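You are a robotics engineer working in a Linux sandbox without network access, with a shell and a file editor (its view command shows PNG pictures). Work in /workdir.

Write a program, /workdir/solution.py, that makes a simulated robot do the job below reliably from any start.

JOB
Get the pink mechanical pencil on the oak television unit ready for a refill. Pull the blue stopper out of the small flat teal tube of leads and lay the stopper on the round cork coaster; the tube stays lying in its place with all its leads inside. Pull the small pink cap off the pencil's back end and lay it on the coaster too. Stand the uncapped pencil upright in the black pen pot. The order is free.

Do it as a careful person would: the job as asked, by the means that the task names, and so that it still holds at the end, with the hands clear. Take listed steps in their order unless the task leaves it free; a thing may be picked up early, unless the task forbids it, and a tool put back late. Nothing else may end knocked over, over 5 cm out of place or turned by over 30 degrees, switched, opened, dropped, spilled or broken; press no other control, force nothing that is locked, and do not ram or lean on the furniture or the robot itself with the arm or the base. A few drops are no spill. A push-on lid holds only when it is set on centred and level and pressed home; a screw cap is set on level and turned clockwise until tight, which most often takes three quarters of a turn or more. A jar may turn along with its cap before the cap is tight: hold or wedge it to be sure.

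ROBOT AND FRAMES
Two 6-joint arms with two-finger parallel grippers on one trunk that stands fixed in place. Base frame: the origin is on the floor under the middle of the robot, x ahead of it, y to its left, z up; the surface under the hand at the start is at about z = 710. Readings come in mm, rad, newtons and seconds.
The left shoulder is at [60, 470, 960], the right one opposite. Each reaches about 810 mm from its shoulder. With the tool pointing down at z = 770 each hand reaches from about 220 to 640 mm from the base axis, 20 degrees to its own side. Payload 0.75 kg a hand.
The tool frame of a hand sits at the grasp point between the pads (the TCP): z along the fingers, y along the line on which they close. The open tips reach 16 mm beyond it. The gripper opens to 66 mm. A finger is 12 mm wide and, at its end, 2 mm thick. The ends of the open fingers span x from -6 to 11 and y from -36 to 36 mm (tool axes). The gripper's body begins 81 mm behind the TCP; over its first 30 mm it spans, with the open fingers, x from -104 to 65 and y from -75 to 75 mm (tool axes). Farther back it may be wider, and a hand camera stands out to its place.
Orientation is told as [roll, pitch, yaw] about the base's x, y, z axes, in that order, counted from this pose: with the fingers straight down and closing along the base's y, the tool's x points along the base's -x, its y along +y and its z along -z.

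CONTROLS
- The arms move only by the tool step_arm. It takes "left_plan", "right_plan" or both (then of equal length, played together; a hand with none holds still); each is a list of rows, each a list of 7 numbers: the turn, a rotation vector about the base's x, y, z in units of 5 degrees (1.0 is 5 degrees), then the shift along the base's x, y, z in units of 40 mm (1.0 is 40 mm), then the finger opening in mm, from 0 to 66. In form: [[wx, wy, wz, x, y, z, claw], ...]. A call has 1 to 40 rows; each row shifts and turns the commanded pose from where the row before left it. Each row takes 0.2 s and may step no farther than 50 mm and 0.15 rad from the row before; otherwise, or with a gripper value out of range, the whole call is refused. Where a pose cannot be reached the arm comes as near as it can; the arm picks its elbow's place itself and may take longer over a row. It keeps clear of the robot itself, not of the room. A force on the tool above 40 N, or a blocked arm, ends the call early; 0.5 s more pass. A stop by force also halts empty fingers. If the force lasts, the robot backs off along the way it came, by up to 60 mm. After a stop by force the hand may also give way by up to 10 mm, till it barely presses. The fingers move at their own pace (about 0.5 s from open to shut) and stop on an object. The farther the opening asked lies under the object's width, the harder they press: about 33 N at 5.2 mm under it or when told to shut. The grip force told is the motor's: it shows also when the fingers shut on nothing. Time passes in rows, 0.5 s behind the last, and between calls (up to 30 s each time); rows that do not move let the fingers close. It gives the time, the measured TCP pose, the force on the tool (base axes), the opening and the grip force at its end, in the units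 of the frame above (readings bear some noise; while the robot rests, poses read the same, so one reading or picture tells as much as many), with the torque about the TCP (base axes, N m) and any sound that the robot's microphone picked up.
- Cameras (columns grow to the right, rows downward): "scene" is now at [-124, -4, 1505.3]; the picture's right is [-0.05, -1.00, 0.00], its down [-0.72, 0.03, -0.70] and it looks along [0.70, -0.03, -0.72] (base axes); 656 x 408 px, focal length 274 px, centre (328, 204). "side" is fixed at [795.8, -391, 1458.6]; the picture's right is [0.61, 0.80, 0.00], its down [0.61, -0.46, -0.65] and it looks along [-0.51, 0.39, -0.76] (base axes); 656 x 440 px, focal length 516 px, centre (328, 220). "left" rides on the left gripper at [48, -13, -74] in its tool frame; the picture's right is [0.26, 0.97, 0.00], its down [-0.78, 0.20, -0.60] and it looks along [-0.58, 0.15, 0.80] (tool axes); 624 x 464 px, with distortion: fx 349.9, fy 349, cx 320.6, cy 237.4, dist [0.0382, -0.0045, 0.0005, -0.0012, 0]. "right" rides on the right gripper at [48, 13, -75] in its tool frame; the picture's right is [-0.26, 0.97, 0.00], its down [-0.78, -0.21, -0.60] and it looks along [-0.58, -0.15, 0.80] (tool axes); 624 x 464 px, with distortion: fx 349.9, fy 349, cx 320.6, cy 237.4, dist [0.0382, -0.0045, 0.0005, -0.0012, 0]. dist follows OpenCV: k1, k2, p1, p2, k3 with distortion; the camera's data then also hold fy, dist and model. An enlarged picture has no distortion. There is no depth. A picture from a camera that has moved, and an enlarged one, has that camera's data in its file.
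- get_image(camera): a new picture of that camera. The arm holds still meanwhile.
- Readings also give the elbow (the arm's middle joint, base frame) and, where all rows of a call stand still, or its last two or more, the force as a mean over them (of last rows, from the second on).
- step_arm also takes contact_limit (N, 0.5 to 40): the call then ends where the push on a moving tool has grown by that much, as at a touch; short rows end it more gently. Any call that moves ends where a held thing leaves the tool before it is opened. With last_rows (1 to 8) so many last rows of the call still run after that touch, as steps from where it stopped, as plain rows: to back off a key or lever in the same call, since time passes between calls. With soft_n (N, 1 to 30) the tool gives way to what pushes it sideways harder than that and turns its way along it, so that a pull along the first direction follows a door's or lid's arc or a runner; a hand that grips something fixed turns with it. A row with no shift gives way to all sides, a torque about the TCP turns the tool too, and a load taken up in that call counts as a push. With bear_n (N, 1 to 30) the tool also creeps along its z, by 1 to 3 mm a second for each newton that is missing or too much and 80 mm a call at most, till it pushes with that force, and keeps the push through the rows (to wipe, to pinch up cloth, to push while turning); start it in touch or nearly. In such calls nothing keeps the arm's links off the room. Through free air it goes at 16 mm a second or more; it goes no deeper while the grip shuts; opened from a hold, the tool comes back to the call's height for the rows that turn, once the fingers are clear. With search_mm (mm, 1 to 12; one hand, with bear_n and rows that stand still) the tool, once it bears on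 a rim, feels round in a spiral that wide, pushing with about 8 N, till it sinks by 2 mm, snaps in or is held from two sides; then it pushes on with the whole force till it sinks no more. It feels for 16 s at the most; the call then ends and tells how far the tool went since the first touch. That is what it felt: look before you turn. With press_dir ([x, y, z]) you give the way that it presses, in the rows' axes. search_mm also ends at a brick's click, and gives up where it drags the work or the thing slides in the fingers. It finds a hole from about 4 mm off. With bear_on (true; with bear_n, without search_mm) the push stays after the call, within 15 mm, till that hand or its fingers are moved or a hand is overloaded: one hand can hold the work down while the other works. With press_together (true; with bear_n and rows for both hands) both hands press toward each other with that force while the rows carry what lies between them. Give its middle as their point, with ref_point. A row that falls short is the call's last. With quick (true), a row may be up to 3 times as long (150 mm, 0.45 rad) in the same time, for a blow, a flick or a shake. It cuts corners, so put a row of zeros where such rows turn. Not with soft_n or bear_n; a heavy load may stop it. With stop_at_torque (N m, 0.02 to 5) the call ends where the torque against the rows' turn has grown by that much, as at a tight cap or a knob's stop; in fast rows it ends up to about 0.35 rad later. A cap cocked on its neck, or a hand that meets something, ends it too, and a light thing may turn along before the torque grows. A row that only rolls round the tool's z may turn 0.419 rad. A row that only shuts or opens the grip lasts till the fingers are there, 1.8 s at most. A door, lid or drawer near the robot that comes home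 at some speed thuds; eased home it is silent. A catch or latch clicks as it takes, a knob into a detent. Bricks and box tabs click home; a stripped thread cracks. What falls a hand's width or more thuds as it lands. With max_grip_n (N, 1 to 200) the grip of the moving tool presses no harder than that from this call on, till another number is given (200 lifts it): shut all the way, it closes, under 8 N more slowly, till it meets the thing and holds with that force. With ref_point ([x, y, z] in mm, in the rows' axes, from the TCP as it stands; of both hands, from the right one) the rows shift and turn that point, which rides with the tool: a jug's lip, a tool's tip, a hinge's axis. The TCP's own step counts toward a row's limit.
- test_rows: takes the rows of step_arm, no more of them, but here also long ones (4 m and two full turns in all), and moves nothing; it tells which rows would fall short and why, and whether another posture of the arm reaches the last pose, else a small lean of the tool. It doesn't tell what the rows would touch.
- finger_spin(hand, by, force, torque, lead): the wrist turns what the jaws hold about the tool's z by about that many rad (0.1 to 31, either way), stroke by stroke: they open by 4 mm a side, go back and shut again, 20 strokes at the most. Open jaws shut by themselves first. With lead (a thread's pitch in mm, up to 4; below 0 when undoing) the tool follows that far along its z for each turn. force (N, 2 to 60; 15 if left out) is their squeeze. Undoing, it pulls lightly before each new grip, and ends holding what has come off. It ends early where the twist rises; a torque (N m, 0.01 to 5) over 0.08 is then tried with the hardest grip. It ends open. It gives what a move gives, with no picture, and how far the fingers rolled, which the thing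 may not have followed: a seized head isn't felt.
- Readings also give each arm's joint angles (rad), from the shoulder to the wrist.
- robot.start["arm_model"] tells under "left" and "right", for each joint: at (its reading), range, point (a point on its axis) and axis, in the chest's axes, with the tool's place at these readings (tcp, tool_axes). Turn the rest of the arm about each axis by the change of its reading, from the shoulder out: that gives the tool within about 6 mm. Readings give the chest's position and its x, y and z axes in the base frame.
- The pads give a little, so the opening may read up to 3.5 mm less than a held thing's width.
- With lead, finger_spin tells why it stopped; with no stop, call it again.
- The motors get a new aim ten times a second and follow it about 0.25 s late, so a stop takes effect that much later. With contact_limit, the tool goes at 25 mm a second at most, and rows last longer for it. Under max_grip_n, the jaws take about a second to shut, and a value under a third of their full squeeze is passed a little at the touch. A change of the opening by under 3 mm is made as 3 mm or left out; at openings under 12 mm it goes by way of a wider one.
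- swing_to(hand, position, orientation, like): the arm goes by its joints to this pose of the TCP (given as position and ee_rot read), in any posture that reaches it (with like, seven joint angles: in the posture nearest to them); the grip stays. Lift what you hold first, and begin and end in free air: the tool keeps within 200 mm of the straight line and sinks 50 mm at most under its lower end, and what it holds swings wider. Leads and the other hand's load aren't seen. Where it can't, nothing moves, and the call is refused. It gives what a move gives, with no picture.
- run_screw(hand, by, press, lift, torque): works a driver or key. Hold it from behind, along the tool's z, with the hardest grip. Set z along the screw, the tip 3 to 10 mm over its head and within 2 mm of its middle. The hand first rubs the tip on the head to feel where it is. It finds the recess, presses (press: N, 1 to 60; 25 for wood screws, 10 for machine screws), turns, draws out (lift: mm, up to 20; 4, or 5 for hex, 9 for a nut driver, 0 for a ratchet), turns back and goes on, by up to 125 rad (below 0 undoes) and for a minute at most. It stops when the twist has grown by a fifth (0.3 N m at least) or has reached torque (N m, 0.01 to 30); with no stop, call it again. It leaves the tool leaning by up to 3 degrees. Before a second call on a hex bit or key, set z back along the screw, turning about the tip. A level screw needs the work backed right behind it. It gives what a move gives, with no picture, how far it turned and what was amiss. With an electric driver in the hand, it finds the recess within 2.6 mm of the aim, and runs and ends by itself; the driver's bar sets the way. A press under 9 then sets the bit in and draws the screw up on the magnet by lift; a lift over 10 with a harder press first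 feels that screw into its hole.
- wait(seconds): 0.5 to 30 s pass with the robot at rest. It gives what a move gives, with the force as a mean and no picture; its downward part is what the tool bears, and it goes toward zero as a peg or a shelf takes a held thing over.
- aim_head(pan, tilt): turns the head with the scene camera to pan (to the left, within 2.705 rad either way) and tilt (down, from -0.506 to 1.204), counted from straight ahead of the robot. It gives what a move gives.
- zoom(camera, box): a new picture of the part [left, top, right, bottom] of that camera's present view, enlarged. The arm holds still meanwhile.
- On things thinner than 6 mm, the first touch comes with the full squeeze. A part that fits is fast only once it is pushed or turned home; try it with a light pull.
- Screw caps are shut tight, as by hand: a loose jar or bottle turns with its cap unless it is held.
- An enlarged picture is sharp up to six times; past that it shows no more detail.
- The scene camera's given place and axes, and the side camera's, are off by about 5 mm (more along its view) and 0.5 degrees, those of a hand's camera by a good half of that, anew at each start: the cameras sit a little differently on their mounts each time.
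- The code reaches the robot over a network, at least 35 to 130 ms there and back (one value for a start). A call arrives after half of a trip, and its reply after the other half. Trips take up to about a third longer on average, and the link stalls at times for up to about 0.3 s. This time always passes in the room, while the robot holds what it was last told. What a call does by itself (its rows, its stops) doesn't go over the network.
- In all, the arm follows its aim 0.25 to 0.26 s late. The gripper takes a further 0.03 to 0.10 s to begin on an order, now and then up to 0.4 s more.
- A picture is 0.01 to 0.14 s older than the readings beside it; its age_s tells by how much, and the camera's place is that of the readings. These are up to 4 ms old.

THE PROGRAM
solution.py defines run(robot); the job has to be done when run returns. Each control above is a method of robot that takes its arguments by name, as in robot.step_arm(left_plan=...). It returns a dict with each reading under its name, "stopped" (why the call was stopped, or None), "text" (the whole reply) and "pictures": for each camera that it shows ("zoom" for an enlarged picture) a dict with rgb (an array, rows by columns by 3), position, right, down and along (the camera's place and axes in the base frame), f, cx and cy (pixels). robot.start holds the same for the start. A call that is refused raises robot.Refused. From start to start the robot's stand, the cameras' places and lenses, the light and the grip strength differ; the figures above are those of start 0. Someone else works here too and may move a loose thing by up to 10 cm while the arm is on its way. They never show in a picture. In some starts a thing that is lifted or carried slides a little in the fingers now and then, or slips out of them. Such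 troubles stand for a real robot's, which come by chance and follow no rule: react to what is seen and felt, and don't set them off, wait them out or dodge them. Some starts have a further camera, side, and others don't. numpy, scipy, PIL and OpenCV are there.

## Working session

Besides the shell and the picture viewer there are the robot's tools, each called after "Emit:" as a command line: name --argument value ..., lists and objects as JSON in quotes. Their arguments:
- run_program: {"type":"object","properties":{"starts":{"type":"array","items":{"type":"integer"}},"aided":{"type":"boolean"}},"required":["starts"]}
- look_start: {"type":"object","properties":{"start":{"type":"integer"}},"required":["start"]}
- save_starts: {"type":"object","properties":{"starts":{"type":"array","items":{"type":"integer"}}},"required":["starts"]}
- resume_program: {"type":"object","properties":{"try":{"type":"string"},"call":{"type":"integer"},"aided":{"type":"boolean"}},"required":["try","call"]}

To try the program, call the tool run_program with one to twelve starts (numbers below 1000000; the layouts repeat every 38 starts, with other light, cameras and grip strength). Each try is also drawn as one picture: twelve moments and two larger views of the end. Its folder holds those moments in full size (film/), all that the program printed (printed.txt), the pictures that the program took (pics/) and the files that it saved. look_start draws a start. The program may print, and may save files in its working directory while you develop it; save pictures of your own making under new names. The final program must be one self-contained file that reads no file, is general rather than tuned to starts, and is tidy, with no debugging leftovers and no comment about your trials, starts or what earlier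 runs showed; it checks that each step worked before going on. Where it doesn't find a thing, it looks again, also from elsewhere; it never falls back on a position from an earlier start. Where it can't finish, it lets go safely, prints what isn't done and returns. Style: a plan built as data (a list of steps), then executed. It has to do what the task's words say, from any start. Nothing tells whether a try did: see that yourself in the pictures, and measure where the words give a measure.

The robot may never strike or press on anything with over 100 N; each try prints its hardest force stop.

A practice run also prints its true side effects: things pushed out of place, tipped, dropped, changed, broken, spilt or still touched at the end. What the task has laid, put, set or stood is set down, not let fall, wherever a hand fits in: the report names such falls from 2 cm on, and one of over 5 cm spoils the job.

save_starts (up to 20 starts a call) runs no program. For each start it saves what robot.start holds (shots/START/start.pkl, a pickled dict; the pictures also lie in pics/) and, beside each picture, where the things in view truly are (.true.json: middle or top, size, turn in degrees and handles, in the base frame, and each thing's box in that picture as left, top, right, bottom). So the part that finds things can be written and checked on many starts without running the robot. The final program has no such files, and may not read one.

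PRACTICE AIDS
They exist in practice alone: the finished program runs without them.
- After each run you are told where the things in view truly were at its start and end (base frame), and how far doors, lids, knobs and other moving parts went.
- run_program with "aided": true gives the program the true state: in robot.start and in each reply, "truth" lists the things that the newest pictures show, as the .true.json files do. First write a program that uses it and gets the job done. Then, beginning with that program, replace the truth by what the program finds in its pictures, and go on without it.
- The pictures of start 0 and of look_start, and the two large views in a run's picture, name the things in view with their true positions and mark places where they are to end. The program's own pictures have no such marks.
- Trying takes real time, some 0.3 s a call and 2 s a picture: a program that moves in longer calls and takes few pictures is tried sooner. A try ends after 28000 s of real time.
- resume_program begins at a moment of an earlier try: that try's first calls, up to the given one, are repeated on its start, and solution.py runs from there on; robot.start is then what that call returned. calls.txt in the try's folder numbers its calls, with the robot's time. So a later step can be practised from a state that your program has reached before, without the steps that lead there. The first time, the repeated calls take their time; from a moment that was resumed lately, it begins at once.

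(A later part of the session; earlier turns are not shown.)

```bash
cd /workdir && cat src/f_job.py
```

```text
# ---------------------------------------------------------------- the job

SURVEYED = ((400, 160), (400, -160), (640, 160), (640, -160))
LOOKOUTS = ((380, 110, 0), (470, 300, -20), (470, 130, -35))    # x, y and degrees for the left hand; mirrored for the right
LIFT = 12.0


class Job:
    def __init__(self, robot):
        self.robot = robot
        readings = dict(robot.start)
        self.arms = self.left, self.right = Arm(robot, "left", readings), Arm(robot, "right", readings)
        self.left.other, self.right.other = self.right, self.left
        self.scene = View(robot.start["pictures"]["scene"], 1.0)
        self.gain, self.map = None, None
        self.poses, self.capped = {}, {}
        self.tube_home = None       # where the tube belongs, as long as it may be out of its place
        self.potted = False

    # ------------------------------------------------------------ looking

    def zoom(self, x, y, z=TOP, width=135):
        """The head camera's enlarged picture round a point."""
        rows, columns = self.scene.picture["rgb"].shape[:2]
        height = width * rows // columns
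        u, v = self.scene.project((x, y, z))
        left, top = int(np.clip(u - width / 2, 0, columns - width)), int(np.clip(v - height / 2, 0, rows - height))
        return self.robot.zoom(camera="scene", box=[left, top, left + width, top + height])["pictures"]["zoom"]

    def map_top(self):
        pictures = [self.zoom(x, y) for x, y in SURVEYED]
        self.gain = red_gain(np.vstack([picture["rgb"] for picture in pictures]))
        self.map = TableMap([View(picture, self.gain) for picture in pictures])

    def survey(self):
        """Finds all things anew: with the head camera, and what that doesn't show with the hands' cameras."""
        self.map_top()
        before, self.poses, self.capped = self.poses, {}, {}
        self.find_things(self.map, before)
        for arm in self.arms:
            for lookout in LOOKOUTS:
                if len(self.poses) < len(THINGS):
                    view = self.look_from(arm, *lookout)
                    self.place_view(arm, view, arm.tips, (8, 5, 2.5, 1.5))
                    self.find_things(TableMap([view]), before)
            self.park(arm)
        if self.tube_home is not None and not self.capped.get(TUBE, True) and self.is_in_place(TUBE):
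            self.tube_home = None

    def find_things(self, top, before):
        """Adds the things that are still missing and that these views show."""
        for thing, find in ((COASTER, top.find_coaster), (POT, top.find_pot)):
            pose, score = find()
            if score > 0.3:
                self.poses.setdefault(thing, pose)
        if self.potted and POT in self.poses:
            self.find_potted(top.views)
        for body, cap in CAP_OF.items():
            if body not in self.poses:
                self.find_body(top.views, body, before.get(body))
            if body in self.poses and cap not in self.poses:
                self.find_loose_cap(top.views, body)

    def find_potted(self, views):
        """The pencil's colours show within the pot's outline, and it lies nowhere else."""
        pot = self.poses[POT]
        space = apply(pot @ about_y(-np.pi / 2), np.vstack([rod(0, POT.height, 84, 0), rod(POT.height, 135, 124, 0)]))
        shown = max(view.take_out(space, "pink", "red") for view in views)
        if shown > 60 and not any(match > 0.3 for view in views for _, match in view.search(PENCIL.parts)):
            self.poses[PENCIL], self.capped[PENCIL] = pot @ UPRIGHT, False

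    def find_body(self, views, body, before):
        """Finds a lying body, and whether its cap is on. A bare one points about the way it did before."""
        fits = [(match, view, pose) for view in views for pose, match in view.search(body.parts + seated(body))]
        match, view, pose = max(fits, key=lambda fit: fit[0], default=(0, None, None))
        if match > 0.2 and view.match(seated(body), pose[None])[0] > 0.3:
            self.poses[body], self.poses[CAP_OF[body]], self.capped[body] = pose, pose @ shift(body.seat), True
            return
        way = np.zeros(3) if before is None else before[:3, 0]
        fits = [(match + 0.1 * pose[:3, 0] @ way, pose)
                for view in views for pose, match in view.search(body.parts) if match > 0.2]
        if fits:
            self.poses[body], self.capped[body] = max(fits, key=lambda fit: fit[0])[1], False

    def find_loose_cap(self, views, body):
        cap = CAP_OF[body]
        axis = posts_of(body, self.poses[body])[:-1, :2]
        fits = [(match, view, pose) for view in views for pose, match in view.search(cap.parts, 90 * DEG)
                if match > 0.2 and norm(axis - pose[:2, 3], axis=1).min() > 9]
        if fits:
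            _, view, self.poses[cap] = max(fits, key=lambda fit: fit[0])
            raised, _ = view.locate(cap.parts, shift(z=COASTER.height) @ self.poses[cap])
            if COASTER in self.poses and distance(raised, self.poses[COASTER]) < 50:
                self.poses[cap] = raised

    def look_from(self, arm, x, y, degrees):
        side = np.sign(arm.shoulder[1])
        self.travel(arm, lying(x, side * y, np.pi + side * degrees * DEG, TOP + 170) @ DOWN)
        arm.set_claw(WIDE)
        return arm.view()

    def place_view(self, arm, view, guess, sigmas):
        """Finds the hand over the map from what its camera shows; tells whether that worked."""
        view.pose = guess @ arm.mount
        tips, match, covariance = self.map.align(view, guess, sigmas)
        if match > 0.55:
            arm.learn(tips, covariance)
        view.pose = arm.tips @ arm.mount
        return match > 0.55

    def calibrate(self, arm):
        """Finds the fingertips in the hand's camera, and the hand over the map."""
        for lookout in LOOKOUTS:
            picture = self.look_from(arm, *lookout).picture
            arm.gain = red_gain(picture["rgb"])
            views = [View(picture, arm.gain), View(self.robot.start["pictures"][arm.side], arm.gain)]
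            arm.mount = fingertip_mount(views, arm.mount, WIDE)
            for x, y, turn in sorted(product((0, -25, 25), (0, -25, 25), (0, -0.1, 0.1)), key=np.count_nonzero):
                if self.place_view(arm, views[0], nudged(arm.tips, (x, y, 0, 0, 0, turn)), (8, 5, 2.5, 1.5, 1)):
                    return
        raise Trouble(f"the {arm.side} hand can't find its place over the top")

    def get_ready(self):
        self.clear_hands()
        self.map_top()
        for arm in self.arms:
            self.calibrate(arm)
            self.park(arm)
        self.survey()

    def refit(self, view, thing, turn):
        parts = thing.parts + (seated(thing) if self.capped.get(thing) else ())
        pose, match = view.locate(parts, self.poses[thing], turn=turn)
        if match < 0.15 * max(view.share_shown(parts, pose), 0.1):
            raise Trouble(f"the {thing.name} is not where it was")
        self.poses[thing] = pose

    def check_unmoved(self):
        """No bare wood may show where the pot and the coaster were."""
        things = [thing for thing in (POT, COASTER) if thing in self.poses]
        if things:
            view = View(self.zoom(*np.mean([self.poses[thing][:2, 3] for thing in things], axis=0)), self.gain)
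            for thing in things:
                floor = apply(self.poses[thing], cells(range(-28, 29), range(-28, 29), 4.0))
                if (view.sample(floor, "oak")[0] > 0.7).mean() > 0.15:
                    raise Trouble(f"the {thing.name} has been moved")

    # ------------------------------------------------------------ choosing

    def posts(self, *but):
        """All that stands in the way, but for these things and their caps."""
        but += tuple(CAP_OF[body] for body in but if self.capped.get(body))
        return np.vstack([PLATFORM] + [posts_of(thing, pose) for thing, pose in self.poses.items() if thing not in but])

    @staticmethod
    def cost(arm, tips, posts):
        """How awkward each of these fingertip poses is."""
        flat = tips.reshape(-1, 4, 4)
        cost = strain(arm.joints_to(flat))
        reached = np.isfinite(cost)
        cost[reached] += crowding(HAND, flat[reached], posts) + crowding(PALM, flat[reached], TABLE)
        return cost.reshape(tips.shape[:-2])

    def pulling_costs(self, body, spots):
        """For each spot of the body, the cost of the best pair of grips for pulling its cap, and those grips."""
        holds, pulls, posts = grips_at([body.hold_at]), grips_at([body.pull_at]), self.posts(body)
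        front = (placed(HAND, holds)[..., 0] + HAND[:, 3]).max(axis=1)
        back = (placed(HAND, pulls)[..., 0] - HAND[:, 3]).min(axis=1)
        holding = self.cost(self.left, spots[:, None] @ holds, posts) + poor_sight(holds)
        pulling = self.cost(self.right, spots[:, None] @ pulls, posts) + poor_sight(pulls)
        costs = holding[:, :, None] + pulling[:, None, :] + squeeze((back - front[:, None]) / 35)
        costs = costs.reshape(len(spots), -1)
        hold, pull = np.divmod(costs.argmin(axis=1), len(pulls))
        return costs.min(axis=1), holds[hold], pulls[pull]

    def laying_costs(self, arm, thing, spots, held):
        """The cost of setting a thing down, for each spot and each way of holding it."""
        tips = spots[:, None] @ held
        costs = self.cost(arm, tips, self.posts(thing, COASTER))
        if thing is PENCIL and spots[0, 2, 0] > 0.5:
            costs += np.minimum(self.cost(arm, shift(z=POT.height + 20) @ tips, PLATFORM), 6)
        return costs

    def taking_costs(self, arm, thing, poses, holds, grips):
        """For each pose of a thing and each way to hold it in the end, the cost of the best grip, and that grip."""
        posts = self.posts(thing, COASTER) if poses[0, 2, 3] > TOP + 3 else self.posts(thing)
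        costs = self.cost(arm, poses[:, None] @ grips, posts) + poor_sight(grips)
        costs = costs[:, :, None] + mismatch(thing, grips, holds)
        return costs.min(axis=1), grips[costs.argmin(axis=1)]

    def carrying(self, thing, spots, costs, alongs):
        """The best way to bring a thing to one of these spots: the arm, the grip, the held pose and the spot."""
        pose, holds = self.poses[thing], grips_at(alongs, thing.sides)
        spots, costs, least, best = spots[np.isfinite(costs)], costs[np.isfinite(costs)], np.inf, None
        for arm in self.arms if len(spots) else ():
            (taking,), (grips,) = self.taking_costs(arm, thing, pose[None], holds, grips_at(alongs, thing.sides, SKEWS))
            total = taking + self.laying_costs(arm, thing, spots, holds) + costs[:, None]
            total += turning(arm.joints_to(pose @ grips), arm.joints_to(spots[:, None] @ holds).reshape(*total.shape, 6))
            spot, way = np.unravel_index(np.argmin(total), total.shape)
            if total[spot, way] < least:
                least, best = total[spot, way], (arm, grips[way], holds[way], spots[spot])
        if best is None:
            raise Trouble(f"no hand can bring the {thing.name} there")
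        return best

    def working_spots(self, body):
        """Spots where both hands can get at a body, and their costs. The first is where it lies."""
        pose = self.poses[body]
        spots = np.concatenate([pose[None], spots_round(pose, 60, 10, np.arange(-9, 10) * 10 * DEG),
                                spots_round(MIDDLE, 160, 32, ALL_ROUND)])
        drag = ramp(np.minimum(self.left.along_reach(spots), self.right.along_reach(spots)), 0.2, 0.7)
        if body is TUBE:
            shifted, turned = offsets(spots, pose if self.tube_home is None else self.tube_home)
            upset = shifted / 25 + 2 * ramp(shifted, 40, 50) + turned + 5 * drag
        else:
            shifted, turned = offsets(spots, pose)
            upset = shifted / 150 + turned / 2 + drag
        costs = self.pulling_costs(body, spots)[0] + crowding(balls_of(body), spots, self.posts(body)) + upset
        costs[0] -= 2.0
        return spots, costs

    def coaster_spots(self, cap):
        """Spots on the cap's half of the coaster, and dearer ones on the top from which a hand can bring it there."""
        coaster, holds = self.poses[COASTER], grips_at(cap.carry_at, cap.sides)
        x, y, _ = min((coaster[:3, 3] - arm.shoulder for arm in self.arms), key=norm)
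        half = lying(*coaster[:2, 3], np.arctan2(y, x)) @ shift(y=19 if cap is STOPPER else -19)
        on = spots_round(shift(z=COASTER.height) @ coaster, 42, 6, ALL_ROUND)
        on_costs = (offsets(on, half)[0] / 20) ** 2 + 8 * ramp(offsets(on, coaster)[0], 28, 42) ** 2
        on_costs += crowding(balls_of(cap), on, self.posts(cap, COASTER))
        off = spots_round(MIDDLE, 120, 20, ALL_ROUND)
        onward = [self.taking_costs(arm, cap, off, holds, holds)[0]
                  + (self.laying_costs(arm, cap, on, holds) + on_costs[:, None]).min(axis=0) for arm in self.arms]
        off_costs = np.min(onward, axis=(0, 2)) + 3 + crowding(balls_of(cap) + (0, 0, 0, 12), off, self.posts(cap))
        return np.concatenate([on, off]), np.concatenate([on_costs, off_costs])

    # ------------------------------------------------------------ moving

    def travel(self, arm, end):
        """Up, across at the least height that is clear, and down. An empty hand stays above the pot's height."""
        start, load = arm.tips, arm.load
        if norm(twist_between(start, end) * np.repeat([1, 200], 3)) < 30 and not load:
            return
        balls = np.vstack([HAND, balls_of(load.thing, inverse(load.held))]) if load else HAND
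        tops = placed(HAND, arm.other.tips[None])[0] + HAND[:, 3:] * (0, 0, 1)
        posts = np.vstack([self.posts(load and load.thing), TABLE, np.column_stack([tops, HAND[:, 3]])])
        options = []
        for extra in range(0, 221, 20):
            height = (end[2, 3] if load else TOP + 130) + extra
            above = [shift(z=max(height - pose[2, 3], 0)) @ pose for pose in (start, end)]
            path = np.array([arm.tips_at(q) for q in arm.route(*above, 15)])
            options.append((min(crowding(balls, path, posts).max(), 20) + extra / 50, extra, above))
        *_, above = min(options)
        for pose in (*above, end):
            if norm(twist_between(arm.tips, pose) * np.repeat([1, 200], 3)) > 6:
                arm.glide(pose, *((10.0, 3) if load else (28.0, 12)))

    def park(self, arm):
        self.travel(arm, lying(300, 380 * np.sign(arm.shoulder[1]), np.pi, TOP + 225) @ DOWN)

    def take(self, arm, thing, grip, held):
        """Brings the open fingers down round the thing, by sight, and shuts them on it."""
        self.travel(arm, backed_off(self.poses[thing] @ grip, 110))
        self.check_unmoved()
        arm.set_claw(WIDE)
        for height, turn in ((60, 12 * DEG), (25, 0.0)):
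            arm.settle(backed_off(self.poses[thing] @ grip, height), 4.0)
            view = arm.view()
            self.place_view(arm, view, arm.tips, (5, 2.5, 1.5, 1))
            self.refit(view, thing, turn)
        arm.set_claw(AJAR)
        on_cap = thing not in CAP_OF or grip[0, 3] > thing.seat - 5
        for attempt in range(4):
            if attempt:
                arm.settle(shift(z=14) @ self.poses[thing] @ grip, 4.0)
            arm.come_down(self.poses[thing] @ grip)
            self.refit(arm.view(), thing, 0.0)
            miss = twist_between(grip, inverse(self.poses[thing]) @ arm.tips)
            if np.all(np.abs(miss - (0, 0, 1, 0, 0, 0)) < (1.8 if on_cap else 5.0, 3.0, 4.0, 0.05, 0.07, 0.05)):
                break
        else:
            raise Trouble(f"the fingers can't be lined up on the {thing.name}")
        if thing is TUBE and self.tube_home is None:
            self.tube_home = self.poses[TUBE]
        arm.load = Load(thing, shift(miss[0], 0, miss[2]) @ held, arm.tips)
        arm.shut()
        self.check_held(arm)

    @staticmethod
    def check_held(arm):
        if not arm.is_holding:
            raise Trouble(f"the {arm.load.thing.name} is not in the {arm.side} hand")

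    @staticmethod
    def release(arm):
        """Opens gently and lifts the fingers clear."""
        if arm.load:
            arm.load = None
            arm.set_claw(*(min(arm.opening + more, WIDE) for more in (0, 3.5, 7, 12, 17)))
            arm.glide(shift(z=25) @ arm.tips, 6.0, 5)

    def bring_over(self, arm, spot):
        self.travel(arm, shift(z=LIFT) @ spot @ arm.load.held)
        self.check_held(arm)

    def set_down(self, arm, spot):
        arm.come_down(spot @ arm.load.held)
        self.poses[arm.load.thing] = spot
        self.release(arm)

    def bring_to(self, arm, spot):
        self.bring_over(arm, spot)
        self.check_unmoved()
        self.set_down(arm, spot)

    def carry(self, thing, spots, costs):
        arm, grip, held, spot = self.carrying(thing, spots, costs, thing.carry_at)
        self.take(arm, thing, grip, held)
        self.bring_to(arm, spot)

    def take_back(self, arm):
        """What one hand alone still holds in the air goes back to where it was taken."""
        if arm.is_holding and not arm.other.is_holding and arm.tips[2, 3] > arm.load.taken_at[2, 3] + 6:
            spot = arm.load.taken_at @ inverse(arm.load.held)
            self.bring_over(arm, spot)
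            self.set_down(arm, spot)

    def clear_hands(self):
        for arm in (self.right, self.left):
            for action in (self.take_back, self.take_back, self.release, self.park):
                try:
                    action(arm)
                except Trouble as trouble:
                    print(f"Clearing the {arm.side} hand: {trouble}")

    def pull_apart(self, body):
        """The arm whose reach lies more across the pull does it, if it can by its shoulder's swing alone.

        The other joints have so much friction that it would add up with the pull to a stop by force.
        """
        pose = self.poses[body]
        arm = min(self.arms, key=lambda arm: arm.along_reach(pose) / np.sin(arm.joints[2] / 2))
        way = pose[:3, 0] * (1 if arm is self.right else -1)
        start, aim, apart = arm.tips, arm.joints_of(arm.aim[None])[0], distance(self.left.tips, self.right.tips)
        swing = np.sign(np.cross(start[:3, 3] - arm.shoulder, way)[2]) / norm((start[:3, 3] - arm.shoulder)[:2])
        for length in range(4, 80, 4):
            if arm.along_reach(pose) < 0.45:
                arm.send([aim + (swing * length, 0, 0, 0, 0, 0)])
            else:
                arm.follow(arm.joints_to(shift(*length * way) @ start), free=False)
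            if distance(self.left.tips, self.right.tips) > apart + 16:
                return
        arm.send(np.linspace(arm.joints_of(arm.aim[None])[0], aim, 10))
        raise Trouble(f"the {CAP_OF[body].name} won't come off")

    # ------------------------------------------------------------ the steps

    def uncap(self, body):
        """The left hand holds the body on the top and the right one its cap; pulled off, the cap is set down.

        A body that they can't both get at is only moved to where they can.
        """
        cap, left, right = CAP_OF[body], self.left, self.right
        spots, costs = self.working_spots(body)
        if costs[0] > costs.min() or np.isinf(costs[0]):
            return self.carry(body, spots[1:], costs[1:])
        _, (hold,), (pull,) = self.pulling_costs(body, spots[:1])
        self.take(left, body, hold, hold)
        self.take(right, body, pull, pull)
        self.pull_apart(body)
        held = shift(-body.seat) @ right.load.held
        right.load = Load(cap, held, right.tips)
        self.poses[body], self.capped[body] = on_top(left.tips @ inverse(left.load.held)), False
        self.check_held(right)
        self.release(left)
        self.park(left)
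        spots, costs = self.coaster_spots(cap)
        costs += self.laying_costs(right, cap, spots, held[None])[:, 0]
        costs += turning(right.joints, right.joints_to(spots @ held)) + offsets(spots, right.tips)[0] / 200
        if np.isfinite(costs.min()):
            self.bring_to(right, spots[np.argmin(costs)])

    def is_uncapped(self, body):
        return not self.capped[body]

    def lay_on_coaster(self, cap):
        self.carry(cap, *self.coaster_spots(cap))

    def is_on_coaster(self, cap):
        return distance(self.poses[cap], self.poses[COASTER]) < 43

    def put_back(self, tube):
        spots = spots_round(self.tube_home, 12, 4, np.arange(-4, 5) * 5 * DEG)
        shifted, turned = offsets(spots, self.tube_home)
        self.carry(tube, spots, shifted / 2 + turned / (3 * DEG))

    def is_in_place(self, tube):
        if self.tube_home is None:
            return True
        (shifted,), (turned,) = offsets(self.poses[tube][None], self.tube_home)
        return shifted < 8 and turned < 10 * DEG

    def stand_in_pot(self, pencil):
        spots = np.array([self.poses[POT] @ about_z(turn) @ UPRIGHT for turn in ALL_ROUND])
        arm, grip, held, spot = self.carrying(pencil, spots, np.zeros(len(spots)), (50,))
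        self.take(arm, pencil, grip, held)
        self.travel(arm, shift(z=POT.height + 20) @ spot @ arm.load.held)
        self.check_held(arm)
        self.check_unmoved()
        self.potted, self.poses[pencil] = True, spot @ inverse(UPRIGHT) @ PROPPED
        arm.glide(shift(z=50) @ spot @ arm.load.held)
        arm.settle(shift(z=13) @ self.poses[pencil] @ arm.load.held, 2.0)
        arm.feel_down(21)
        self.release(arm)

    def is_in_pot(self, pencil):
        return self.poses[pencil][2, 0] > 0.5


# ---------------------------------------------------------------- the plan

@dataclass(frozen=True)
class Step:
    words: str
    things: tuple               # what has to be in sight; the step works on the first
    do: object
    is_done: object
    uncapped: Thing = None      # the body whose cap has to be off first

    def in_sight(self, job):
        return all(thing in job.poses for thing in self.things)

    def holds(self, job):
        return self.in_sight(job) and self.is_done(job, self.things[0])

    def is_due(self, job):
        ready = self.uncapped is None or not job.capped.get(self.uncapped, True)
        return ready and self.in_sight(job) and not self.holds(job)


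PLAN = [
    Step("pull the stopper out of the tube", (TUBE, COASTER), Job.uncap, Job.is_uncapped),
    Step("lay the stopper on the coaster", (STOPPER, COASTER), Job.lay_on_coaster, Job.is_on_coaster, TUBE),
    Step("leave the tube lying in its place", (TUBE,), Job.put_back, Job.is_in_place),
    Step("pull the cap off the pencil", (PENCIL, COASTER), Job.uncap, Job.is_uncapped),
    Step("lay the cap on the coaster", (CAP, COASTER), Job.lay_on_coaster, Job.is_on_coaster, PENCIL),
    Step("stand the pencil in the pot", (PENCIL, POT), Job.stand_in_pot, Job.is_in_pot, PENCIL),
]
TRIES = 6


def execute(plan, job):
    """Always works on the first step that the latest look shows to be due."""
    tries = Counter()
    while due := [step for step in plan if tries[step] < TRIES and step.is_due(job)]:
        step = due[0]
        tries[step] += 1
        try:
            step.do(job, step.things[0])
        except Trouble as trouble:
            print(f"Trying to {step.words}: {trouble}")
        job.clear_hands()
        job.survey()


def run(robot):
    job = Job(robot)
    try:
        job.get_ready()
        execute(PLAN, job)
    except (Trouble, robot.Refused) as trouble:
        print(f"Giving up: {trouble}")
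        job.clear_hands()
    undone = [step.words for step in PLAN if not step.holds(job)]
    print("Not done, or not seen to be done: " + "; ".join(undone) if undone else "Done.")
```

```bash
cd /workdir && cat /tmp/x_head.py; echo ------; tail -40 solution.py; echo -----; cat dev/tail.py; ls runs | tail -30
```

```text
import numpy as np
np.set_printoptions(precision=1, suppress=True)
class X:
    def __init__(s, robot): s.r = robot; s.d = robot.start; s.cmd = np.array(s.d['left_position'], float); s.w = 0
    def show(s, w):
        d = s.d; L, R = np.array(d['left_position']), np.array(d['right_position'])
        print(w, L, np.round(d['left_contact_force']).astype(int), '|', R, np.round(d['right_contact_force']).astype(int), 'd%.1f' % np.linalg.norm(L - R), d['left_opening'], d['right_opening'], (d.get('stopped') or '')[:70], 'POP' if 'pop' in d.get('text', '') else '')
        return 'pop' in d.get('text', '') or bool(d.get('stopped'))
    def go(s, w, l=None, r=None, **k):
        a = {n: [[*np.array(v[3:] or (0, 0, 0), float) / np.radians(5), *np.array(v[:3]) / 40, 0.0] for v in p] for n, p in (('left_plan', l), ('right_plan', r)) if p}
        a = {n: [[float(x) for x in row] for row in p] for n, p in a.items()}
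        s.d = s.r.step_arm(**a, **k); return s.show(w)
    def swing(s, mm):
        rel = s.cmd[:2] - (60, 470); a = mm / np.linalg.norm(rel); c, n = np.cos(a), np.sin(a)
        d = np.array([c * rel[0] - n * rel[1], n * rel[0] + c * rel[1]]) - rel; s.cmd[:2] += d; s.w += mm
        return (d[0], d[1], 0, 0, 0, a)
from scipy.spatial.transform import Rotation
def toolz(d, side): return (Rotation.from_euler('xyz', d[side + '_ee_rot']).as_matrix() * (-1, 1, -1))[:, 2]
def yaws(d): return np.degrees([d['left_ee_rot'][2], d['right_ee_rot'][2] + np.pi])
------
import numpy as np
np.set_printoptions(precision=1, suppress=True)
class X:
    def __init__(s, robot): s.r = robot; s.d = robot.start; s.cmd = np.array(s.d['left_position'], float); s.w = 0
    def show(s, w):
        d = s.d; L, R = np.array(d['left_position']), np.array(d['right_position'])
        print(w, L, np.round(d['left_contact_force']).astype(int), '|', R, np.round(d['right_contact_force']).astype(int), 'd%.1f' % np.linalg.norm(L - R), d['left_opening'], d['right_opening'], (d.get('stopped') or '')[:70], 'POP' if 'pop' in d.get('text', '') else '')
        return 'pop' in d.get('text', '') or bool(d.get('stopped'))
    def go(s, w, l=None, r=None, **k):
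        a = {n: [[*np.array(v[3:] or (0, 0, 0), float) / np.radians(5), *np.array(v[:3]) / 40, 0.0] for v in p] for n, p in (('left_plan', l), ('right_plan', r)) if p}
        a = {n: [[float(x) for x in row] for row in p] for n, p in a.items()}
        s.d = s.r.step_arm(**a, **k); return s.show(w)
    def swing(s, mm):
        rel = s.cmd[:2] - (60, 470); a = mm / np.linalg.norm(rel); c, n = np.cos(a), np.sin(a)
        d = np.array([c * rel[0] - n * rel[1], n * rel[0] + c * rel[1]]) - rel; s.cmd[:2] += d; s.w += mm
        return (d[0], d[1], 0, 0, 0, a)
from scipy.spatial.transform import Rotation
def toolz(d, side): return (Rotation.from_euler('xyz', d[side + '_ee_rot']).as_matrix() * (-1, 1, -1))[:, 2]
def yaws(d): return np.degrees([d['left_ee_rot'][2], d['right_ee_rot'][2] + np.pi])
def run(robot):
    x = X(robot); z = toolz(x.d, 'left')
    x.go('w40', l=[x.swing(8) for i in range(5)])
    for deg in (6, 6, 6, -18, -6, -6, -6, 18):
        r = x.go('roll %d' % deg, l=[(0, 0, 0, *(z * np.radians(np.sign(deg) * 3)))] * (abs(deg) // 3))
        print(yaws(x.d), x.d['left_torque'], x.d['right_torque'])
        if r: return
-----


# ======== development tracer
import pickle, traceback, time
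np.set_printoptions(linewidth=220, suppress=True, precision=1)
_T = dict(f=None, robot=None, n=0, truth={}, views=[], job=None)
def note(*a):
    if _T['f'] is None: _T['f'] = open('trace.txt', 'w')
    print('#%d' % _T['n'], *a, file=_T['f'], flush=True)
def _xyh(p): return '(%.1f,%.1f,%.1f,%.1f°)' % (*p[:3, 3], heading_of(p) / DEG)
def _tw(t): return '%s %s°' % (t[:3], t[3:] / DEG)
class _R:
    def __init__(s, r): s.r = r; s.start = r.start; s.Refused = r.Refused
    def __getattr__(s, k):
        f = getattr(s.r, k)
        def g(**kw):
            _T['n'] += 1
            r = f(**kw)
            for t in r.get('truth') or []: _T['truth'][t['name']] = (_T['n'], t)
            _T['last'] = r
            if r.get('stopped'): note('STOPPED', r['stopped'])
            for l in r['text'].split('\n'):
                if k == 'step_arm' and not l.startswith(('clock', 'left_', 'right_', 'chest', 'head pan', 'stops so far', 'left joints', 'right joints', 'truth')): note('TEXT', l[:250])
            return r
        return g
def _wrap(cls, name, before=None, after=None):
    f = getattr(cls, name)
    def g(self, *a, **k):
        c = before(self, *a, **k) if before else None
        r = f(self, *a, **k)
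        if after: after(self, r, c, *a, **k)
        return r
    setattr(cls, name, g)
def _follow(self, r, c, path, free=True):
    rd = self.readings
    note('  ', self.side[0], 'n%d' % len(path), 'F' if free else 'c', _xyh(self.tips), 'miss', _tw(twist_between(self.tips_at(path[-1]), self.tips)), 'sag', (self.sag * 1e3).round().astype(int), 'w%.0f' % (self.play[1] * 1e3), 'F', np.round(rd[self.side + '_contact_force']).astype(int), 'o', self.opening,
         *(('other', _xyh(o.tips), np.round(rd[o.side + '_contact_force']).astype(int), o.opening) for o in _T['job'].arms if o is not self and o.claw == SHUT), 't%.0f' % rd['clock'])
_wrap(Arm, 'follow', after=_follow)
_wrap(Arm, 'set_claw', after=lambda s, r, c, *a: note('claw', s.side[0], np.round(a, 1), '->', s.opening, s.readings[s.side + '_grasp_force'], _xyh(s.tips)))
_wrap(Arm, 'learn', before=lambda s, seen, cov: note('learn', s.side[0], _tw(twist_between(s.tips, seen)), 'sd', np.sqrt(np.diag(cov))[:3]))
_wrap(TableMap, 'align', after=lambda s, r, c, *a: note('align cc %.2f' % r[1]))
def _keep(kind, view, **k):
    _T['views'].append(dict(kind=kind, n=_T['n'], picture=view.picture, pose=view.pose.copy(), truth=dict(_T['truth']), **k))
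def _loc(view, r, c, parts, guess, *a, **k):
    if _T.get('refit'): note('locate %.2f' % r[1], _xyh(r[0]), 'moved', _xyh(inverse(guess) @ r[0])); _keep('hand', view, guess=guess, found=r, parts=parts)
_wrap(View, 'locate', after=_loc)
_wrap(Job, 'refit', before=lambda *a: _T.update(refit=1), after=lambda *a: _T.update(refit=0))
_wrap(Arm, 'send', after=lambda s, r, c, aims, claws=None: _T['views'].append(dict(kind='send', n=_T['n'], side=s.side, aims=np.array(aims), q=s.joints, q0=c, claws=claws)), before=lambda s, *a: s.joints)
_wrap(Job, 'take', before=lambda s, arm, thing, g, h: note('TAKE', arm.side, thing.name, _xyh(s.poses[thing]), 'x%.0f f%.0f l%.0f' % (g[0, 3], heading_of(g) / DEG, np.arcsin(g[2, 0]) / DEG), np.round(arm.joints_to(s.poses[thing] @ g)[0] * 100)))
_wrap(Job, 'set_down', before=lambda s, arm, spot: note('SET', arm.side, arm.load.thing.name, _xyh(spot), np.round(arm.joints_to(spot @ arm.load.held)[0] * 100)))
_wrap(Job, 'pull_apart', before=lambda s, b: (note('PULL', b.name, '%.2f %.2f' % tuple(a.along_reach(s.poses[b]) for a in s.arms)), _T.update(pull=1)), after=lambda *a: _T.update(pull=0))
_wrap(Arm, 'send', after=lambda s, *a: _T.get('pull') and s.claw == SHUT and note('   pull', *('%s %s o%.1f' % (_xyh(a.tips), np.round(s.readings[a.side + '_contact_force']).astype(int), a.opening) for a in _T['job'].arms), 'd%.1f' % distance(s.tips, s.other.tips)))
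_wrap(Job, 'look_from', before=lambda s, arm, *a: note('LOOK', arm.side, a))
_wrap(Job, 'calibrate', after=lambda s, r, c, arm: note('CAL', arm.side, arm.errors[:6] * 1e3, arm.errors[6:9], arm.mount[:3, 3]))
def _survey(s, r, c):
    note('SURVEY', *('%s%s' % (t.name, _xyh(p)) for t, p in s.poses.items()), [b.name for b in s.capped if s.capped[b]])
    if _T['truth']: note('TRUTH', *('%s(%.0f,%.0f,%.0f y%.0f t%.0f)' % (k.replace('mechanical ', '').replace('fine pencil ', ''), *t['centre'], t.get('yaw', 0), t.get('tilt', 0)) for k, (n, t) in _T['truth'].items() if n > _T['n'] - 4 and 'button' not in k))
    for v in s.map.views: _keep('scene', v, poses={t.name: p for t, p in s.poses.items()})
_wrap(Job, 'survey', after=_survey, before=lambda s: _T.update(refit=0))
_wrap(Job, '__init__', after=lambda s, r, c, robot: _T.update(job=s))
_run, _print = run, print
def run(robot):
    t = time.time()
    try: _run(_R(robot))
    except Exception: print(traceback.format_exc()[-1500:])
    finally:
        for a in _T['job'].arms: note('END', a.side, a.errors[:6] * 1e3, a.errors[6:9])
        note('real %.0f s, cpu %.0f' % (time.time() - t, time.process_time()))
        pickle.dump(_T['views'], open('views.pkl', 'wb'))
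_ti = Trouble.__init__
def _tinit(s, *a): _ti(s, *a); _T.update(pull=0); note('TROUBLE', *a)
Trouble.__init__ = _tinit
010_start6
011_start40
011_start41
011_start42
011_start43
011_start44
011_start45
012_start0
012_start12
012_start16
012_start20
012_start4
012_start8
013_start40
013_start42
013_start43
013_start44
013_start48
013_start49
014_start42
015_start42
016_start42
017_start42
018_start42
019_start42
020_start42
021_start42
022_start42
023_start42
024_start42
```

```bash
cd /workdir && cat dev/k.sh dev/r.sh dev/mv.py dev/pulls.py; python3 dev/pulls.py '013_*'; python3 dev/pulls.py '013_*' pencil
```

```text
#!/bin/bash
# key lines of a trace
grep -E "TAKE|SET|PULL|TROUBLE|TEXT|LOOK|real" runs/$1/trace.txt | grep -v "TEXT stopped" | cut -c1-${2:-130}
#!/bin/bash
# calls a..b of a trace
awk -v a=$2 -v b=$3 '{n=substr($1,2)+0} n>=a && n<=b' runs/$1/trace.txt | sed -E "s/\('other'.*\)//; s/  +/ /g" | cut -c1-${4:-170}
exec(open('dev/vw.py').read().split("if __name__")[0])
# usage: cols scale  run:call[p] ...
ims=[]; k=float(sys.argv[2]); C={}
for a in sys.argv[3:]:
    r,n=a.split(':'); f=glob.glob('runs/*%s/views.pkl'%r.replace('_','_start'))[0]
    if f not in C: C[f]=pickle.load(open(f,'rb'))
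    e=[e for e in C[f] if e['n']==int(n.rstrip('pc')) and e['kind']=='hand'][0]; v=mk(e)
    im=paint(v) if 'p' in n else e['picture']['rgb']; o=np.zeros(2)
    if 'c' in n: o=np.array([170,110]); im=im[110:390,170:470]
    im=cv2.resize(im,None,fx=k,fy=k,interpolation=cv2.INTER_AREA if k<1 else cv2.INTER_CUBIC)
    outline(im,v,e['parts'],e['found'][0],k=k,o=o); ims.append(label(im,a))
sheet(ims,int(sys.argv[1]))
import glob,re,sys,numpy as np
num=lambda s:[float(x) for x in re.findall(r'-?\d+\.?\d*',s)]
for f in sorted(glob.glob('runs/%s/trace.txt'%sys.argv[1])):
    L=open(f).read().split('\n'); out=[]
    for i,l in enumerate(L):
        if ' PULL '+(sys.argv[2] if len(sys.argv)>2 else 'lead') in l:
            loc=num([x for x in L[:i] if ' locate ' in x][-1])[2:6]; c=[x for x in L[:i] if 'claw r' in x][-1]; t=num(c[c.rindex('('):]); o=num(c[c.index('->'):])[0]
            cl=[x for x in L[:i] if 'claw l' in x][-1]; tl=num(cl[cl.rindex('('):])
            a=np.radians(loc[3]); al=(t[0]-loc[0])*np.cos(a)+(t[1]-loc[1])*np.sin(a)
            lean=[x for x in L[:i] if 'TAKE right' in x][-1].split(' [')[0].split()[-1]
            e=[x for x in L[i:] if 'heard: pop' in x or 'TROUBLE' in x][0]; n=4*(int(e.split()[0][1:])-int(l.split()[0][1:]))
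            out.append('%s x%.1f z%.1f(l %.1f) o%.1f %s%d'%(lean,al,t[2]-710,tl[2]-710,o,'pop' if 'pop' in e else 'slip' if 'left the' in e else 'NO',n))
    print(f[5:-10],' | '.join(out))
013_start40 l34 x40.3 z4.8(l 3.9) o11.0 pop36
013_start42 l34 x39.8 z5.7(l 4.9) o10.9 NO80 | l34 x40.1 z5.9(l 5.3) o10.9 NO80 | l34 x39.2 z6.5(l 5.5) o10.9 NO80 | l34 x39.8 z5.7(l 5.3) o10.9 NO80 | l34 x39.5 z6.1(l 5.5) o10.9 NO80
013_start43 l34 x40.2 z4.3(l 2.8) o10.8 pop36
013_start44 l34 x41.7 z4.5(l 2.7) o10.3 slip4 | l34 x41.0 z2.8(l 1.6) o10.9 pop36
013_start48 l34 x40.5 z6.2(l 4.6) o10.9 pop40
013_start49 l34 x40.0 z3.2(l 0.9) o10.9 pop36
013_start40 l21 x69.4 z3.4(l 4.4) o6.5 pop28
013_start42 l21 x69.4 z4.6(l 5.8) o6.5 pop20
013_start43 l34 x69.4 z4.1(l 4.4) o6.5 pop28
013_start44 l21 x70.5 z1.8(l 4.7) o6.6 pop20
013_start48 l28 x69.6 z4.8(l 5.3) o6.6 pop16
013_start49 l12 x71.2 z2.3(l 2.2) o6.6 pop28
```

```bash
cd /workdir && for i in 014 015 016 017 018 019 020 021 022 023 024; do echo "== $i"; cut -c1-170 runs/${i}_start42/printed.txt | tail -12; done; ls runs/017_start42
```

```text
== 014
w40 [446.8 144.3 736. ] [-13 -14  -2] | [383.7  85.4 735. ] [10 15 -7] d86.3 11.1 10.9  
w44 [447.5 144.7 736.2] [ -7 -19  -2] | [384.7  85.4 735.7] [10 14 -9] d86.4 11.1 10.9  
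w48 [448.4 144.7 736.9] [ -5 -22  -2] | [385.6  85.6 736. ] [10 15 -8] d86.2 11.1 10.9  
w52 [448.6 144.9 737.1] [-10 -22  -2] | [385.9  85.7 736.4] [11 16 -8] d86.2 11.1 10.9  
w56 [448.6 145.2 737.3] [-19 -18  -1] | [385.7  85.7 736.8] [11 15 -8] d86.6 11.1 10.9  
w60 [448.9 145.3 737. ] [ -3 -28  -2] | [386.1  85.7 737.2] [11 16 -8] d86.6 11.1 10.9  
w64 [449.  145.5 737.2] [-14 -24   0] | [386.1  86.  737.5] [12 16 -8] d86.6 11.1 10.9  
w68 [449.1 145.7 737.4] [-18 -24  -2] | [386.2  86.2 737.8] [11 17 -8] d86.6 11.1 10.9  
w72 [449.2 145.8 737.7] [-21 -24   0] | [386.2  86.4 738.2] [11 17 -8] d86.6 11.1 10.9  
w76 [449.8 146.1 737.2] [ -1 -36  -2] | [386.6  86.3 738.4] [12 17 -8] d87.0 11.1 10.9  
w80 [449.9 146.3 737.3] [-17 -30  -1] | [386.6  86.4 738.7] [12 17 -8] d87.2 11.1 10.9  
w84 [449.8 146.2 737.9] [ 8 -4  0] | [387.3  86.6 739. ] [-2 -5  0] d86.4 11.1 10.9 stopped in row 1 (left hand): the arm was blocked; the commanded pose  
== 015
== 016
== 017
[-2.8 -2.9 -0.5]
shut [447.5 139.5 728.3] [-2  0  6] | [380.6  83.  724.7] [11 21  0] d87.6 11.1 10.9  
w8 [447.5 139.4 728.3] [-3 -4  6] | [380.6  82.9 724.7] [10 20 -1] d87.6 11.1 10.9  
w16 [447.9 139.5 728.4] [-12  -2   6] | [381.   82.6 724.7] [10 17  0] d87.9 11.1 10.9  
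w24 [448.4 139.6 728.5] [ -6 -10   6] | [381.7  82.1 725.1] [ 8 11  0] d88.1 11.1 10.9  
w32 [449.1 140.5 728.5] [ -8 -14   4] | [382.7  82.2 725.4] [ 9 11  0] d88.4 11.1 10.9  
w40 [449.8 140.7 728.2] [ -4 -20   4] | [383.7  81.9 725.7] [10 12  0] d88.5 11.1 10.9  
w48 [450.1 141.1 728.3] [ -5 -22   5] | [384.1  82.  726. ] [10 12  0] d88.6 11.1 10.9  
w56 [450.  141.4 728.3] [-16 -20   5] | [384.4  81.9 726.2] [10 13  0] d88.6 11.1 10.9  
w64 [450.1 141.6 728.3] [-12 -26   5] | [384.6  81.9 726.4] [10 12  0] d88.6 11.1 10.9  
w72 [450.2 141.8 728.3] [-26 -22   6] | [384.6  82.  726.5] [10 12  0] d88.8 11.1 10.9  
w80 [450.5 142.  728.4] [-1  0  0] | [385.   82.3 726.8] [ 0 -2  0] d88.6 11.1 10.9 stopped in row 1 (left hand): the arm was blocked (hand on something o 
== 018
left_ee_rot: [-0.075, 0.48, 0.759]
left_contact_force: [-4.0, 1.5, 0.3]
left_torque: [-0.07, 0.03, 0.03]
left_opening: 11.1
left_grasp_force: 32.4
left_joint angles: [0.487, 0.937, 0.0, 1.274, 0.55, 1.084, 0.963]
left_elbow: [305.1, 340.0, 1089.9]
right_position: [399.4, 89.7, 735.8]
right_ee_rot: [-0.012, 0.641, -2.457]
right_contact_force: [-0.7,
w64 [495.3 204.7 733.8] [-2  2  1] | [401.1  90.4 737.4] [-1  0 -1] d148.2 11.1 0.3 stopped in row 8 (right hand): the held thing left the tool; the comma 
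tug 48 [496.2 206.2 733.9] [ 3 -1  0] | [401.   90.5 737.4] [-1 -2  0] d149.9 11.1 0.3  
== 019
w56 [452.4 144.8 728.6] [ -5 -24   4] | [388.7  86.2 727.2] [ 6  4 -2] d86.6 11.1 10.9  
yaw 10 [455.  148.3 728.3] [ -6 -21   5] | [392.8  86.5 726.3] [20 32 -9] d87.7 11.1 10.9  
yaw -20 [474.8 174.2 728.2] [ 3 -6  7] | [382.5  86.  727.5] [ -8 -22   8] d127.7 11.1 10.9  POP
== 020
  roll -5 -2.36 [453.7 146.5 728.3] [-12  -7   5] | [388.7  84.9 727. ] [ 7  9 -2] d89.6 11.1 11.1  
  roll 10 -2.44 [454.1 146.7 728.3] [-10  -7   6] | [388.   85.8 726.9] [ 7  6 -1] d89.9 11.1 11.1  
w40 [454.4 146.8 728.4] [ -4 -14   5] | [388.3  85.9 727.1] [ 7  6 -2] d89.9 11.1 10.9  
  roll 5 -2.29 [455.  147.5 728.4] [-10 -11   6] | [388.1  86.6 728. ] [ 6  5 -1] d90.5 11.1 10.9  
  roll 5 -2.20 [455.2 147.7 728.4] [-10 -11   6] | [387.6  87.  728. ] [ 8  8 -2] d90.9 11.1 11.1  
  roll -10 -2.12 [455.6 148.1 728.5] [ -9 -11   5] | [388.1  86.4 728. ] [ 6  3 -2] d91.5 11.1 10.9  
  roll -5 -2.26 [455.9 148.6 728.4] [ -8 -11   5] | [389.   85.8 727.8] [ 7  6 -2] d91.8 11.1 10.7  
  roll -5 -2.36 [456.  148.9 728.5] [ -9 -10   6] | [389.6  85.5 727.7] [ 8 11 -3] d91.8 11.1 10.7  
  roll 10 -2.44 [456.3 149.2 728.6] [ -9 -10   6] | [388.6  86.  727.6] [ 8 11 -3] d92.6 11.1 10.5  
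w48 [456.7 149.6 728.4] [ -6 -16   5] | [388.9  86.3 727.9] [10 12 -3] d92.8 11.1 10.4  
  roll 5 -2.28 [457.2 150.1 728.4] [ -8 -15   5] | [389.   86.8 728.3] [ 7  9 -2] d93.0 11.1 10.4  
  roll 5 -2.20 [470.5 167.4 728.4] [-2  1  1] | [382.6  87.3 726.2] [ -7 -14   3] d118.9 11.1 0.3 stopped in row 2 (right hand): the held thing left the tool; the comma 
== 021
  w24 [450.3 140.6 728.9] [  1 -12   4] | [384.2  85.6 727.3] [ -3 -12   4] d86.0 11.1 10.9  
  w32 [450.8 142.  728.4] [  0 -16   5] | [385.4  85.9 728.2] [ 0 -7  3] d86.2 11.1 11.1  
  w40 [451.7 143.4 728.8] [-14 -12   5] | [386.8  86.6 729.1] [ 3 -5  2] d86.2 11.1 11.1  
  w48 [452.6 144.5 728.4] [ -3 -21   5] | [388.   86.9 729.8] [ 4 -2  1] d86.6 11.1 11.1  
  w56 [452.9 144.8 728.5] [ -8 -23   4] | [388.2  87.1 730.1] [ 4 -1  1] d86.7 11.1 11.1  
[38.9 34.9]
  back [450.9 143.7 728.3] [-4  6  9] | [385.9  87.6 729.4] [2 2 2] d85.9 11.1 11.1  
yaw -4 [449.1 141.1 728.3] [-3  4  8] | [382.3  87.5 729.4] [ -8 -21   8] d85.7 11.1 11.1  
[36.4 31.6]
  w24 [450.  142.8 728.6] [-9 -6  6] | [383.7  88.3 730.3] [ -4 -12   6] d85.8 11.1 11.1  
  w32 [451.1 143.1 728.8] [-12  -8   5] | [384.8  88.1 730.9] [ 1 -4  4] d86.2 11.1 11.1  
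  w40 [467.9 164.6 728.4] [-2  2  1] | [382.7  88.2 730.2] [-1 -4  0] d114.5 11.1 0.3 stopped in row 1 (right hand): the held thing left the tool; the comma 
== 022
w40 [452.5 143.7 729.2] [ -7 -16   3] | [388.5  85.8 726.9] [6 3 0] d86.3 11.1 10.9  
yaw [453.9 145.  729.1] [ -6 -14   5] | [389.1  87.5 732.8] [ 1 -9  2] d86.7 11.1 11.1  
[39.  34.6] [-0.08, 0.08, -0.07] [0.35, -0.01, 0.4]
yaw [466.3 162.2 728.3] [-1  1  2] | [380.9  85.1 727.2] [ -6 -15   3] d115.1 11.1 0.3 stopped in row 3 (right hand): the held thing left the tool; the comma 
[40.5 30.2] [-0.1, -0.2, 0.14] [0.27, -0.1, 0.16]
== 023
== 024
roll 6 [453.5 144.3 729.6] [-16 -11   5] | [384.8  89.5 728.3] [ 6  6 -2] d87.9 12.8 10.9  
[21.6 38.3] [-0.02, -0.03, 0.51] [-0.28, -0.14, -0.09]
roll -18 [454.8 147.7 728.5] [ -6 -14   4] | [388.9  87.5 728.5] [ 7  6 -2] d89.3 11.1 10.9  
[38.6 37.9] [-0.15, 0.48, -0.15] [0.23, -0.07, 0.18]
roll -6 [454.9 148.1 728.2] [-13  -7   6] | [390.6  85.6 728.2] [8 6 0] d89.7 11.1 10.9  
[43.9 37.7] [-0.6, -0.27, -0.14] [0.44, -0.09, 0.28]
roll -6 [455.1 148.5 728.6] [ -7 -11   7] | [392.9  83.6 727.9] [8 7 0] d89.9 11.6 10.9  
[50.  37.7] [-0.54, 0.07, -0.4] [0.28, -0.13, 0.29]
roll -6 [455.2 148.9 728.9] [ -5 -12   6] | [392.8  83.1 727.5] [ 4 -1  0] d90.7 12.2 10.9  
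[56.5 37.8] [-0.47, 0.13, -0.42] [0.35, -0.2, 0.36]
roll 18 [468.1 165.9 728.5] [-13   6   1] | [384.2  86.8 726.6] [ 2  6 -1] d115.3 11.1 0.0 stopped in row 6 (right hand): the held thing left the tool; the comma 
[44.6 37.9] [-0.17, -0.28, 0.13] [-0.3, 0.14, -0.23]
calls.txt
film
film.png
pics
printed.txt
solution.py
z.png
```

```bash
cd /workdir && cat > dev/pulls2.py <<'E'
import glob,re,sys,numpy as np
num=lambda s:[float(x) for x in re.findall(r'-?\d+\.?\d*',s)]
for f in sorted(glob.glob('runs/%s/trace.txt'%sys.argv[1])):
    L=open(f).read().split('\n'); out=[]
    try: h0=num([x for x in L if 'TAKE' in x and 'lead tube' in x][0].split('lead tube')[1])[:4]
    except IndexError: continue
    for i,l in enumerate(L):
        if ' PULL lead' in l:
            t=num([x for x in L[:i] if 'TAKE right' in x][-1].split('lead tube')[1])[:4]
            e=[(j,x) for j,x in enumerate(L) if j>i and ('heard: pop' in x or 'TROUBLE' in x)]
            if not e: continue
            j,e=e[0]; n=4*(int(e.split()[0][1:])-int(l.split()[0][1:]))
            p=[x for x in L[i:j] if '   pull' in x]
            out.append('at(%.0f,%.0f,%.0f°) ar%s %s%d F%s'%(t[0],t[1],t[3],l.split('tube')[1],'pop' if 'pop' in e else 'slip' if 'left the' in e else 'NO',n,''.join(re.findall(r'\[.*?\]',p[-1])) if p else ''))
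    print(f[5:-10],'from(%.0f,%.0f,%.0f°)'%(h0[0],h0[1],h0[3]),' | '.join(out[:2]))
E
python3 dev/pulls2.py '0*'
```

```text
009_start0 from(432,123,-179°) 
010_start0 from(432,123,-180°) at(430,124,-141°) ar pop28 F
010_start2 from(534,106,-180°) at(494,97,-111°) ar NO36 F | at(473,66,-116°) ar NO40 F
011_start40 from(531,119,-180°) at(434,129,-136°) ar 0.06 0.97 pop32 F[  1 -15   1][ 8 12  0]
011_start41 from(482,125,-180°) at(453,114,-140°) ar 0.14 0.96 pop40 F[-17  -8   4][6 7 0]
011_start42 from(436,125,-180°) at(437,124,-139°) ar 0.11 0.96 NO84 F[-15 -29   4][10 10 -4] | at(443,126,-136°) ar 0.07 0.97 NO88 F[-18 -29   4][ 9 10 -2]
011_start43 from(475,192,-179°) at(445,162,-136°) ar 0.18 0.96 NO80 F[-12 -31   1][ 8  9 -5] | at(449,164,-133°) ar 0.10 0.98 NO84 F[ -7 -34   1][ 6  5 -4]
011_start44 from(513,118,180°) at(431,98,-132°) ar 0.05 0.99 pop36 F[-20  -3   2][ 6  6 -3]
011_start45 from(462,117,179°) at(432,117,-143°) ar 0.16 0.94 pop44 F[ -4 -15   1][ 6  6 -3]
013_start40 from(531,119,-180°) at(432,128,-135°) ar 0.05 0.97 pop36 F[-10 -10   4][ 2 -2 -2]
013_start42 from(436,125,-180°) at(438,123,-140°) ar 0.13 0.95 NO80 F[-6  7  9][ 5  7 -2] | at(441,124,-139°) ar 0.12 0.96 NO80 F[-6  8  8][ 6 10 -2]
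013_start43 from(475,192,-179°) at(432,128,-136°) ar 0.05 0.97 pop36 F[ -9 -12   0][ 6  5 -1]
013_start44 from(513,118,-180°) at(433,97,-135°) ar 0.02 0.98 slip4 F | at(432,98,-134°) ar 0.01 0.98 pop36 F[-15  -6   2][ 3  3 -2]
013_start48 from(517,124,-180°) at(431,127,-135°) ar 0.03 0.98 pop40 F[-21  -6   5][ 8 10 -3]
013_start49 from(458,133,-180°) at(427,125,-139°) ar 0.10 0.96 pop36 F[-22  -3   3][ 5  6 -3]
```

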